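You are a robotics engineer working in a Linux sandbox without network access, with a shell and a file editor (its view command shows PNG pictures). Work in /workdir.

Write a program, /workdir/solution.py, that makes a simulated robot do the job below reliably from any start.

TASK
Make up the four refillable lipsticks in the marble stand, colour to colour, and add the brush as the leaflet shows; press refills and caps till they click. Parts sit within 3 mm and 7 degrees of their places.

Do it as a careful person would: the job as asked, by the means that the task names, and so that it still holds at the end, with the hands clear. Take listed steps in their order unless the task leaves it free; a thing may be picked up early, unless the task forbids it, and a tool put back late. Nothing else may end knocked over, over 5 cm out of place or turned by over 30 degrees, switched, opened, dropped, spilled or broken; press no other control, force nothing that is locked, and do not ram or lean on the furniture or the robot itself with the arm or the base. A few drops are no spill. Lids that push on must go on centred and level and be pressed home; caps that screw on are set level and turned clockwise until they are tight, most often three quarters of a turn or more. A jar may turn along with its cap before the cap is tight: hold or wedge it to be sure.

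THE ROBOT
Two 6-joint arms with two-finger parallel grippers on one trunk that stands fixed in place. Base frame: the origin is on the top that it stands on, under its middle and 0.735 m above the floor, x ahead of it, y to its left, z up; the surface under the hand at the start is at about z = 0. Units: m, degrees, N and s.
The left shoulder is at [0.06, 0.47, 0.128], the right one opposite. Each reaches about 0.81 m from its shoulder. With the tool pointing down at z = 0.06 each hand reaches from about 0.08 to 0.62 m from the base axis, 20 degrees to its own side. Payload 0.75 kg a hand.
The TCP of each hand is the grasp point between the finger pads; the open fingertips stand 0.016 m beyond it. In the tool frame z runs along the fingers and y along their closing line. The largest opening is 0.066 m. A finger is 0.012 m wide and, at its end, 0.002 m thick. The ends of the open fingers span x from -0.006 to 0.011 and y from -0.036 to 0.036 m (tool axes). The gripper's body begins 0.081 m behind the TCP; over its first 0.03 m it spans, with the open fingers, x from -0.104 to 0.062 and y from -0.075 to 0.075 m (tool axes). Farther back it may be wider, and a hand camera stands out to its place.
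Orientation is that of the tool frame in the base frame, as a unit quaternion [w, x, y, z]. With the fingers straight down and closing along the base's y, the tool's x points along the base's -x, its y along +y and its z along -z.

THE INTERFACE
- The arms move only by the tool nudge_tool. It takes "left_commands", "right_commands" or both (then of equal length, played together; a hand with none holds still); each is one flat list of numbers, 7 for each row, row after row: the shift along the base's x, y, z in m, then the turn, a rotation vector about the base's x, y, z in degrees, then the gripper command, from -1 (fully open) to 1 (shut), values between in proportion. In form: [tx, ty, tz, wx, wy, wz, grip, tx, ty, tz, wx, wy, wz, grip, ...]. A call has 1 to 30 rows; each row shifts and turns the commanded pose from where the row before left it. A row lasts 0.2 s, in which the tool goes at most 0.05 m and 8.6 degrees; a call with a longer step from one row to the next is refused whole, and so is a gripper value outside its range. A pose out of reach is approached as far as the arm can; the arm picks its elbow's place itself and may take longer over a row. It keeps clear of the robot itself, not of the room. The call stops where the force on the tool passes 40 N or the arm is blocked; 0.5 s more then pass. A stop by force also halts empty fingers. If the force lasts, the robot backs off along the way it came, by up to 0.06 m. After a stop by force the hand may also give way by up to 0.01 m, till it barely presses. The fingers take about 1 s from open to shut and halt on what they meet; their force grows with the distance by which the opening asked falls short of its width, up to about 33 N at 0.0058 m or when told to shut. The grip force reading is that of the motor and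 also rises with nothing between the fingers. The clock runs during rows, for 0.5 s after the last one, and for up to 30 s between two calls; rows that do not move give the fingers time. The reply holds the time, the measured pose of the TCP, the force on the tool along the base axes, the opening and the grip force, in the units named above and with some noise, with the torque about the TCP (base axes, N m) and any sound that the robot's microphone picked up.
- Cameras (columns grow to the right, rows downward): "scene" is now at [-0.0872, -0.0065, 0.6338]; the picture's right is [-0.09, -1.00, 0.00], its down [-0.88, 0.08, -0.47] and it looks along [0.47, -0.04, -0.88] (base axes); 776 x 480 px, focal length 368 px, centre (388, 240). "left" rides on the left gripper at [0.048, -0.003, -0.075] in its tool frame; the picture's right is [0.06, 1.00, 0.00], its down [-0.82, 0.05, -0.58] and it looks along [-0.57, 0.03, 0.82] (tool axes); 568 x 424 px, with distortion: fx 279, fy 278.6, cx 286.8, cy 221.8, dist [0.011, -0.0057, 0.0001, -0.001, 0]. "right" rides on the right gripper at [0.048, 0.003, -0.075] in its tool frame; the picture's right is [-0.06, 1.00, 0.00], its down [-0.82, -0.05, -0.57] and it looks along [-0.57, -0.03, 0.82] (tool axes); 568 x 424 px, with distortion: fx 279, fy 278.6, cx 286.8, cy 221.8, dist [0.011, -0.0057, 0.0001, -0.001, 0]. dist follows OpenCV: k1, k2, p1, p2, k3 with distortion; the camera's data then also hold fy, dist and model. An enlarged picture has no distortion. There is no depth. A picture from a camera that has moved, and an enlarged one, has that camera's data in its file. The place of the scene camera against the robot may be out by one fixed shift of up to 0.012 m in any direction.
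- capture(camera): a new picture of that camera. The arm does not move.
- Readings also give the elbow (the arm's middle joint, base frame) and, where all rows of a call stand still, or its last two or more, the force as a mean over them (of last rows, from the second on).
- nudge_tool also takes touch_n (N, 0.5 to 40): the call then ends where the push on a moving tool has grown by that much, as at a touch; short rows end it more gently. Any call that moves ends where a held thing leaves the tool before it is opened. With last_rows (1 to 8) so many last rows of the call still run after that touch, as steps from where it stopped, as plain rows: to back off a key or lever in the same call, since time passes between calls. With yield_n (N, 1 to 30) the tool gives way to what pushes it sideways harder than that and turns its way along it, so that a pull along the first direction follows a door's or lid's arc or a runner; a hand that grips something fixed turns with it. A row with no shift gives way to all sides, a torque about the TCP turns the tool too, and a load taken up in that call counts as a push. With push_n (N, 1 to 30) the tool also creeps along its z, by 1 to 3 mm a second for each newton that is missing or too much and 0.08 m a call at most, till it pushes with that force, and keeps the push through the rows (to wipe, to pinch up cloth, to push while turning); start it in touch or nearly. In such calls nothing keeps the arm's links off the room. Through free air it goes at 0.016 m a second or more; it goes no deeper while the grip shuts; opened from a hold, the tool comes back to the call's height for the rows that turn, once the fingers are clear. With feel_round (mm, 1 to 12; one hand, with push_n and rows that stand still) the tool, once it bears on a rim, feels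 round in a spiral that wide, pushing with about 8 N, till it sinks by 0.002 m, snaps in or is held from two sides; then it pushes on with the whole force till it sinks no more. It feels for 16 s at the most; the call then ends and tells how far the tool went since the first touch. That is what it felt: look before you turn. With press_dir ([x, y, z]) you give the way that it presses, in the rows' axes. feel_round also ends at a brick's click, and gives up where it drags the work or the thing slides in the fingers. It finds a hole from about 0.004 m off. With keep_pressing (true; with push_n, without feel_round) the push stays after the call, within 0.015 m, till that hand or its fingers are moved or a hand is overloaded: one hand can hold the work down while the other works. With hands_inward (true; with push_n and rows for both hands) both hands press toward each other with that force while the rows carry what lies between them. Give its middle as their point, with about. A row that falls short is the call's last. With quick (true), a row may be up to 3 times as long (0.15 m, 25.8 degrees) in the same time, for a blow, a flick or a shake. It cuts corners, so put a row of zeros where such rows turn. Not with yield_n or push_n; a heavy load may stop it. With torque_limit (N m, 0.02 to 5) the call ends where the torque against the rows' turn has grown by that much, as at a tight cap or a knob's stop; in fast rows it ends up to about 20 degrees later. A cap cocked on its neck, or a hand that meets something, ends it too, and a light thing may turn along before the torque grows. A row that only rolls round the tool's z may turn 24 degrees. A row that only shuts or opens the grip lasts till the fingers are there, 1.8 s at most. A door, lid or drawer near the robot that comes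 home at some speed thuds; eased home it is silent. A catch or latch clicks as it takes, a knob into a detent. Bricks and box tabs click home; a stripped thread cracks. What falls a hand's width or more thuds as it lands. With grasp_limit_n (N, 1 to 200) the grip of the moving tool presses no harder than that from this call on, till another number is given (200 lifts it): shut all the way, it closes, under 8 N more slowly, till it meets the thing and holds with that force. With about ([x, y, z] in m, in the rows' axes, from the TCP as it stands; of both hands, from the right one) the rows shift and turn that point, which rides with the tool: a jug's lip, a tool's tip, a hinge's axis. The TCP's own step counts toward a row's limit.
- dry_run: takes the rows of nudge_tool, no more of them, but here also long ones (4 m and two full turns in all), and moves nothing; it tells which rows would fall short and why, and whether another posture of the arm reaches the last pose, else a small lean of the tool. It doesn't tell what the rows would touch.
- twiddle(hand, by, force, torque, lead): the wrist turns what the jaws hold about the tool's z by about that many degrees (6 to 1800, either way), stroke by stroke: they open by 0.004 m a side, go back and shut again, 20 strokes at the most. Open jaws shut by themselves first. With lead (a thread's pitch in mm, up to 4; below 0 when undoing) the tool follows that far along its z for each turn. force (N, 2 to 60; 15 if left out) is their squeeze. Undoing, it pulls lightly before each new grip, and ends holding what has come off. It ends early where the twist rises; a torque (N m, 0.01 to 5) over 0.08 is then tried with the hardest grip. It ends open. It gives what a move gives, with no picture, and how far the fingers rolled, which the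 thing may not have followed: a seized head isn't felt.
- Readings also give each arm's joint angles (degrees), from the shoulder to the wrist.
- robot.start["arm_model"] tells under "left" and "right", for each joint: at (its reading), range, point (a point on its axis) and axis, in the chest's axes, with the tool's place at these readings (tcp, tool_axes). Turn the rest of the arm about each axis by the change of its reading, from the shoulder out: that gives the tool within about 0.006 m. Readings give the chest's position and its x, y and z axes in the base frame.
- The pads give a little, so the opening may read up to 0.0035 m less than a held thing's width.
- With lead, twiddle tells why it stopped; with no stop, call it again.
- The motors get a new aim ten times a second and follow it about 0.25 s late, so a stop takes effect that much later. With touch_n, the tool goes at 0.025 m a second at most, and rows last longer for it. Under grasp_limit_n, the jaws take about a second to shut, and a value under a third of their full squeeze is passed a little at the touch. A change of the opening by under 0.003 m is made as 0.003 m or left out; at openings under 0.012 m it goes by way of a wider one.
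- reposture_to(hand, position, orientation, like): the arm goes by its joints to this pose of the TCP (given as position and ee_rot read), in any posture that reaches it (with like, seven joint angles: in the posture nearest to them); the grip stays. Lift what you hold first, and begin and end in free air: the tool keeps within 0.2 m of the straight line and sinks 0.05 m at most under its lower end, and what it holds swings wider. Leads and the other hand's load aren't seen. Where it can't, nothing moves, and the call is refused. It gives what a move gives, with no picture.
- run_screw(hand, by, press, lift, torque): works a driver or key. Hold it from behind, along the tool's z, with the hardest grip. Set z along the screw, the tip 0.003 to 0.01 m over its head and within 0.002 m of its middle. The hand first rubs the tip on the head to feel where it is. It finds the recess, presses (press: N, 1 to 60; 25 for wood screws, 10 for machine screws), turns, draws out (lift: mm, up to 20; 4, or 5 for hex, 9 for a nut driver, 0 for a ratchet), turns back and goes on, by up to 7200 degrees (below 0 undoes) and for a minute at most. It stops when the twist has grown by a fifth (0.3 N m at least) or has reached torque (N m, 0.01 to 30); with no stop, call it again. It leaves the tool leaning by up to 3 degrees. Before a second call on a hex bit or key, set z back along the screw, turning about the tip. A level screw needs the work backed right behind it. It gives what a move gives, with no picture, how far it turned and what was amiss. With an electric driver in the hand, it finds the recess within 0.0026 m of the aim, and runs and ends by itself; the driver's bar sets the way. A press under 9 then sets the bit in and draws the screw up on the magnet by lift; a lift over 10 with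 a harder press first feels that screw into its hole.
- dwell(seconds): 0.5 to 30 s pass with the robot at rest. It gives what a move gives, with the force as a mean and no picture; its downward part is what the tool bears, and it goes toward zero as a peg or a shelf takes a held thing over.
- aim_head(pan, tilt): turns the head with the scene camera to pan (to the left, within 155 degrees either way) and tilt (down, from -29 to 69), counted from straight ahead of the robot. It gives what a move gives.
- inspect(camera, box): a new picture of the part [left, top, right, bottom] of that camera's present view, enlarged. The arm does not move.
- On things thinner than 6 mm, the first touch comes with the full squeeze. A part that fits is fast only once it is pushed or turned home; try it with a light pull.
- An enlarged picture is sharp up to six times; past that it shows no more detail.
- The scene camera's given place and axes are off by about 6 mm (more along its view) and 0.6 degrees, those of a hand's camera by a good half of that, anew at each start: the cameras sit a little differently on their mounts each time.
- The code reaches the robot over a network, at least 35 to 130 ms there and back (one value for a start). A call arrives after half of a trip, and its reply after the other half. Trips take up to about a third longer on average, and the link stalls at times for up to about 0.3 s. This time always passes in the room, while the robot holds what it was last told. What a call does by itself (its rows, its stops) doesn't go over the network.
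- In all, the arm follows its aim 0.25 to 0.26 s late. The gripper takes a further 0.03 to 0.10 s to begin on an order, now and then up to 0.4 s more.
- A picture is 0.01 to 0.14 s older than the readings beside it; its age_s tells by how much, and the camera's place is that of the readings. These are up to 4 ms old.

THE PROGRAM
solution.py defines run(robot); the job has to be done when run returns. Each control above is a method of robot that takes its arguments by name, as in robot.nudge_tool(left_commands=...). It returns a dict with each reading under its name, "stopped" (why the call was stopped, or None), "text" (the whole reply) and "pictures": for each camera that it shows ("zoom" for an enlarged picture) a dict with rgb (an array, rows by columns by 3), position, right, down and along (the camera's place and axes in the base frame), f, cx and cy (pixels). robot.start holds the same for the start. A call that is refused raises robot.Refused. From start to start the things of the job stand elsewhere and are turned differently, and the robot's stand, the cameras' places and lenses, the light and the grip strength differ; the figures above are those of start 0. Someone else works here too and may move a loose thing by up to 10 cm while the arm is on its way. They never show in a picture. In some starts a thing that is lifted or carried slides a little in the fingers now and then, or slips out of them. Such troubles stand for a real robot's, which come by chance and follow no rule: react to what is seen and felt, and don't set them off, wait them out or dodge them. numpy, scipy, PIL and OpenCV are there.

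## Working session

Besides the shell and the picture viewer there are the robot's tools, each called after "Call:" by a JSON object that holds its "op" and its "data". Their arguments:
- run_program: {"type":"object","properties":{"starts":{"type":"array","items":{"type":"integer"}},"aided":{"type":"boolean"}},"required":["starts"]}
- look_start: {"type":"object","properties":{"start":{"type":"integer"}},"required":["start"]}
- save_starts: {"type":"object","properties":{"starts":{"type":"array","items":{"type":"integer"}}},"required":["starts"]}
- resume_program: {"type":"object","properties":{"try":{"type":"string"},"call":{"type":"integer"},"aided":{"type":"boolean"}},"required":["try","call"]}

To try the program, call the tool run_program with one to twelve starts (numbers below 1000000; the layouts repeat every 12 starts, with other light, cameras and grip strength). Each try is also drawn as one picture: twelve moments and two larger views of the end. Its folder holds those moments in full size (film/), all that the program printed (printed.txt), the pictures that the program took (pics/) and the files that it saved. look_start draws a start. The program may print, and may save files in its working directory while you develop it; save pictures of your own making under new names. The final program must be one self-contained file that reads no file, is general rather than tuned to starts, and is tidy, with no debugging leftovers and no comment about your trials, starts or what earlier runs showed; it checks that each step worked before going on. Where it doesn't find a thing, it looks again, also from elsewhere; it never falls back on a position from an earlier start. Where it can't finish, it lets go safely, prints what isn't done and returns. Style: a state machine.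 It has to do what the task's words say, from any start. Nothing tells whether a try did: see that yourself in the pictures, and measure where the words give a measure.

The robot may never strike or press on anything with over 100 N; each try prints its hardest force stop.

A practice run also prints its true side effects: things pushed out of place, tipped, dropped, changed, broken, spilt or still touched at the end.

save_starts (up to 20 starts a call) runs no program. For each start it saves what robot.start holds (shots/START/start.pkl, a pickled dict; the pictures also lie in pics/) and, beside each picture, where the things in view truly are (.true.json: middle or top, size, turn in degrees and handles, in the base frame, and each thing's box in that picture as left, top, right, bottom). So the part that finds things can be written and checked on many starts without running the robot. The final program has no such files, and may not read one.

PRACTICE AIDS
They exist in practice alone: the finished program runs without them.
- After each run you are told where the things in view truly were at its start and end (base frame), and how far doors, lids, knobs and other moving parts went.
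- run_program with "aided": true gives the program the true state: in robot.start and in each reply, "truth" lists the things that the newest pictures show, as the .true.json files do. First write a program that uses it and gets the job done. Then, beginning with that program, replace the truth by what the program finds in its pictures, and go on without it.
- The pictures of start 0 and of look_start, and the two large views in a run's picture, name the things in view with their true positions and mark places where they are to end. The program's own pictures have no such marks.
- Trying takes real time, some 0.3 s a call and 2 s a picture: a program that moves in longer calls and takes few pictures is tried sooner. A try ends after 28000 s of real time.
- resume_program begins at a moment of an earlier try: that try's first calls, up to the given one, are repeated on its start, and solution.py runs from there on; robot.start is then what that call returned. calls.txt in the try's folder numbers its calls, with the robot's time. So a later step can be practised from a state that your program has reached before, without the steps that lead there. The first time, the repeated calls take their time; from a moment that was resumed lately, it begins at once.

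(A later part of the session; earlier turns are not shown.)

View /workdir/v/s0.png

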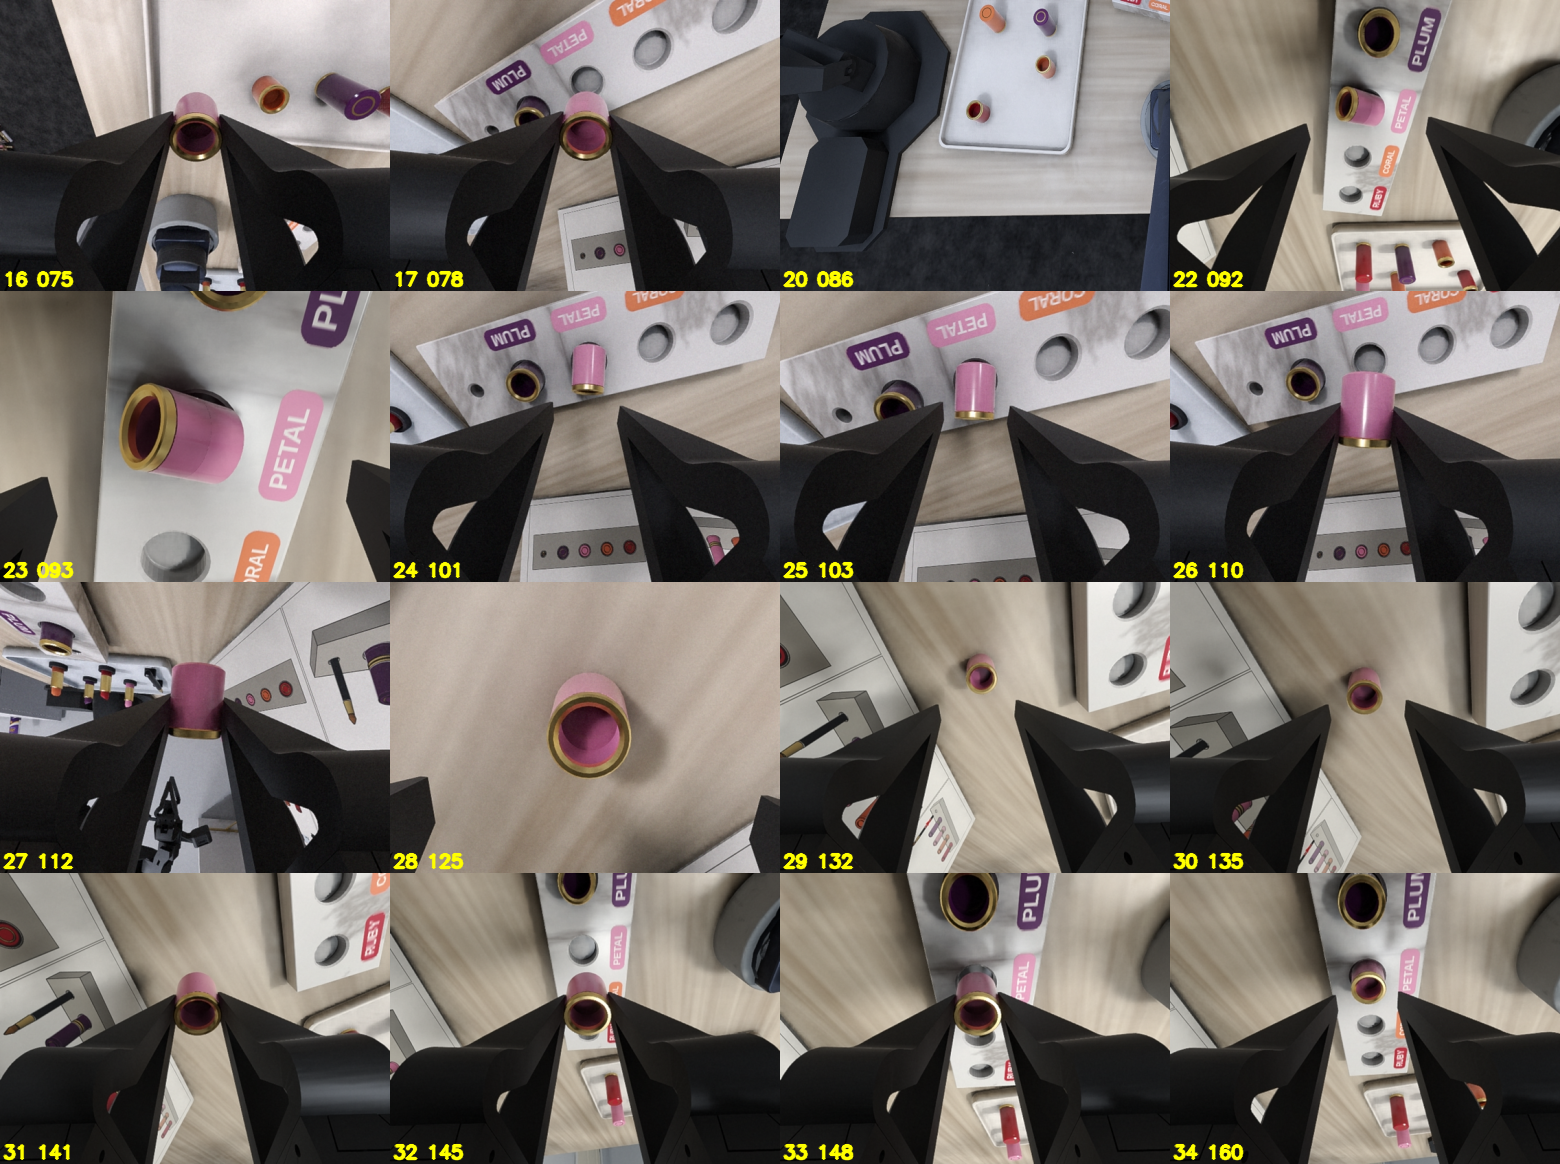

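View /workdir/v/s1.png

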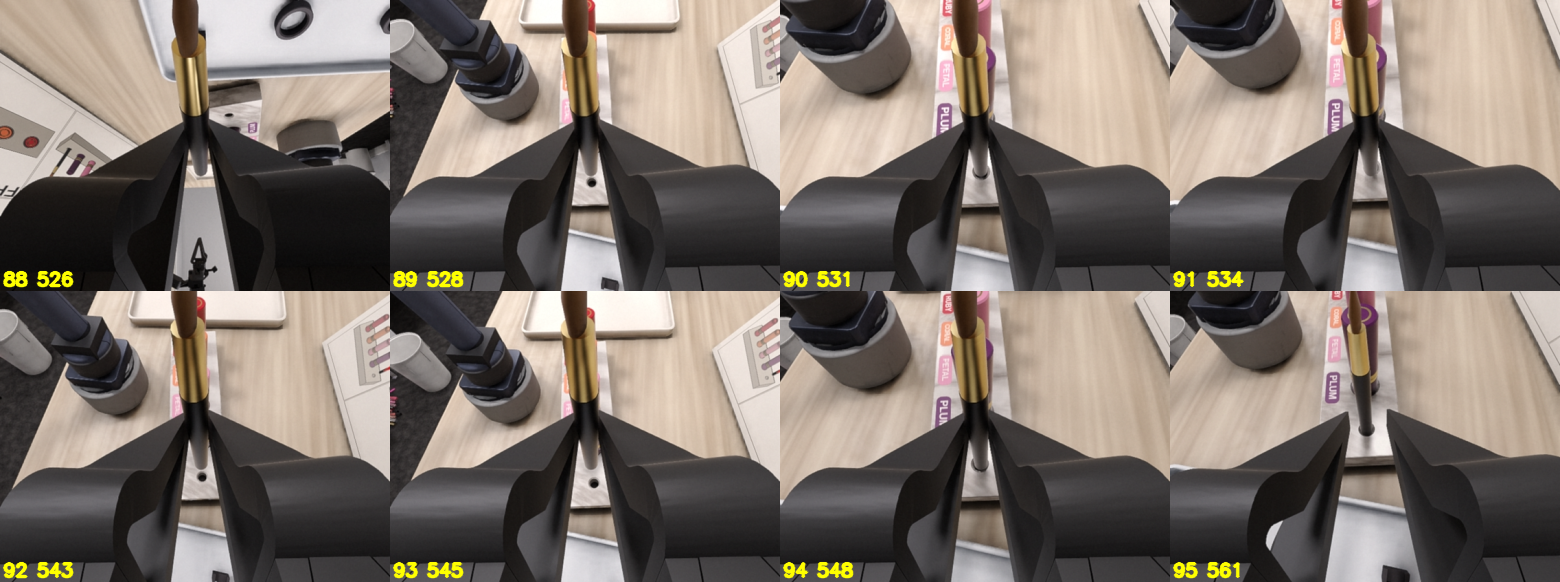

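View /workdir/v/s8.png

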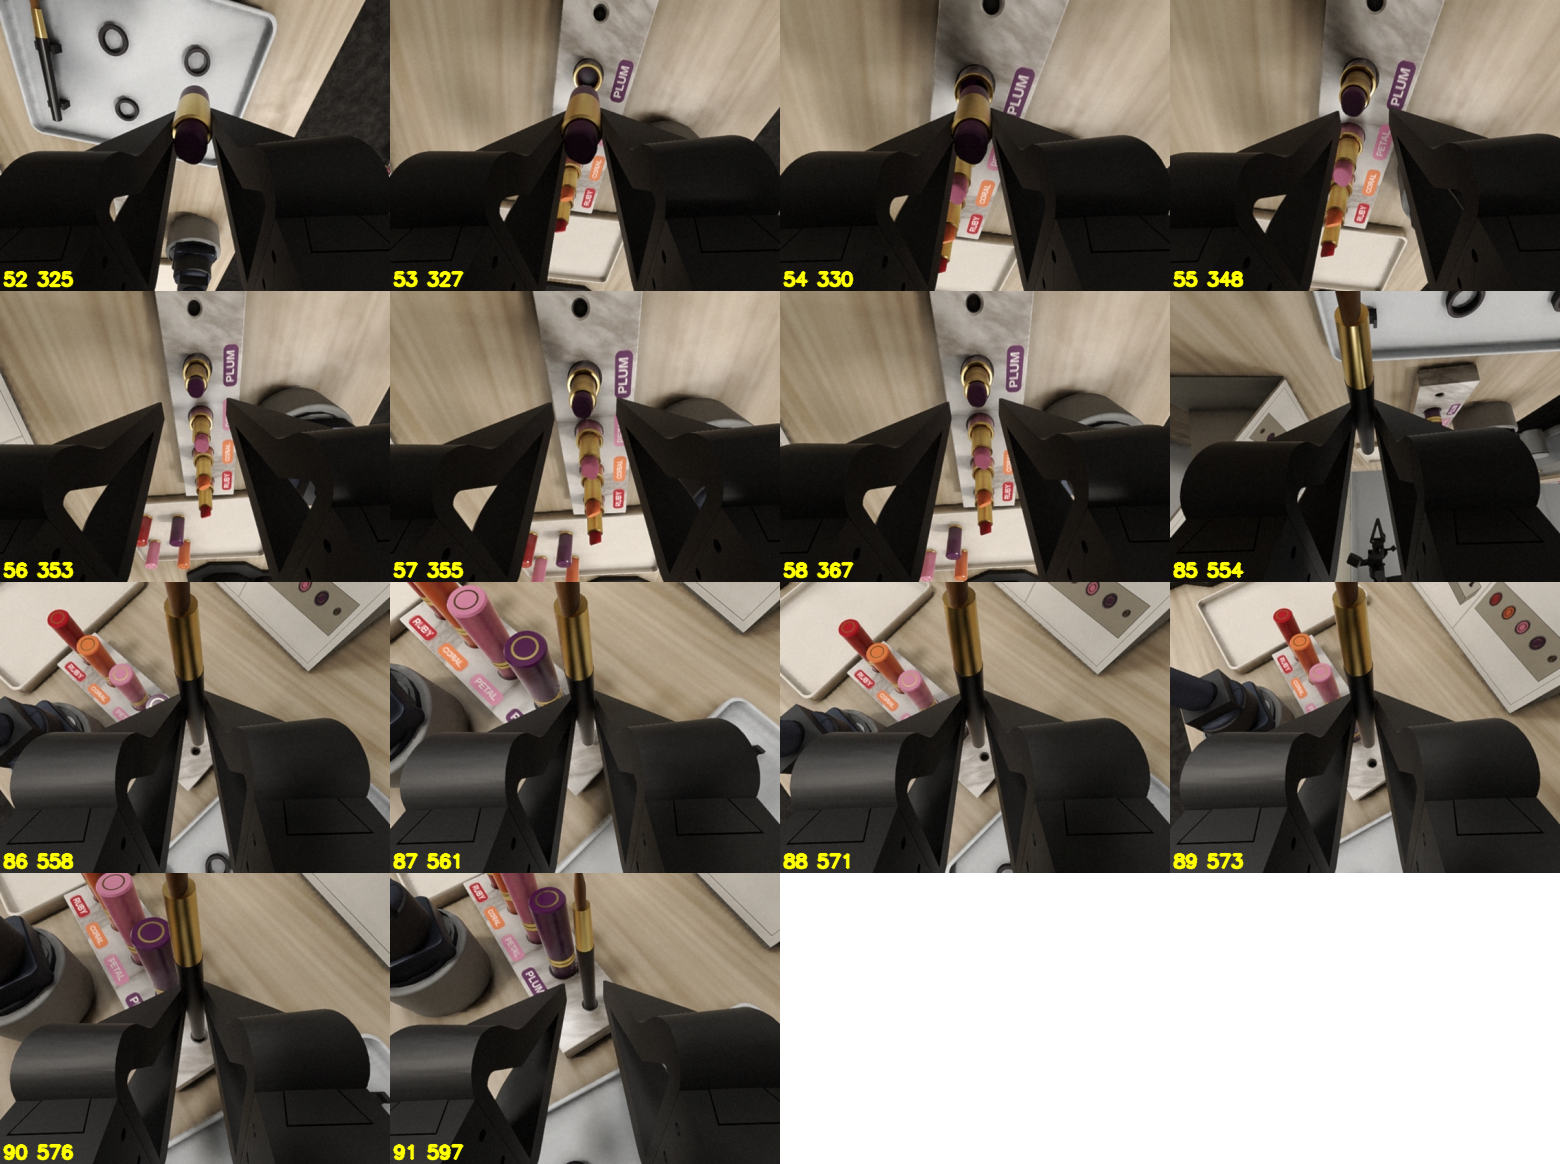

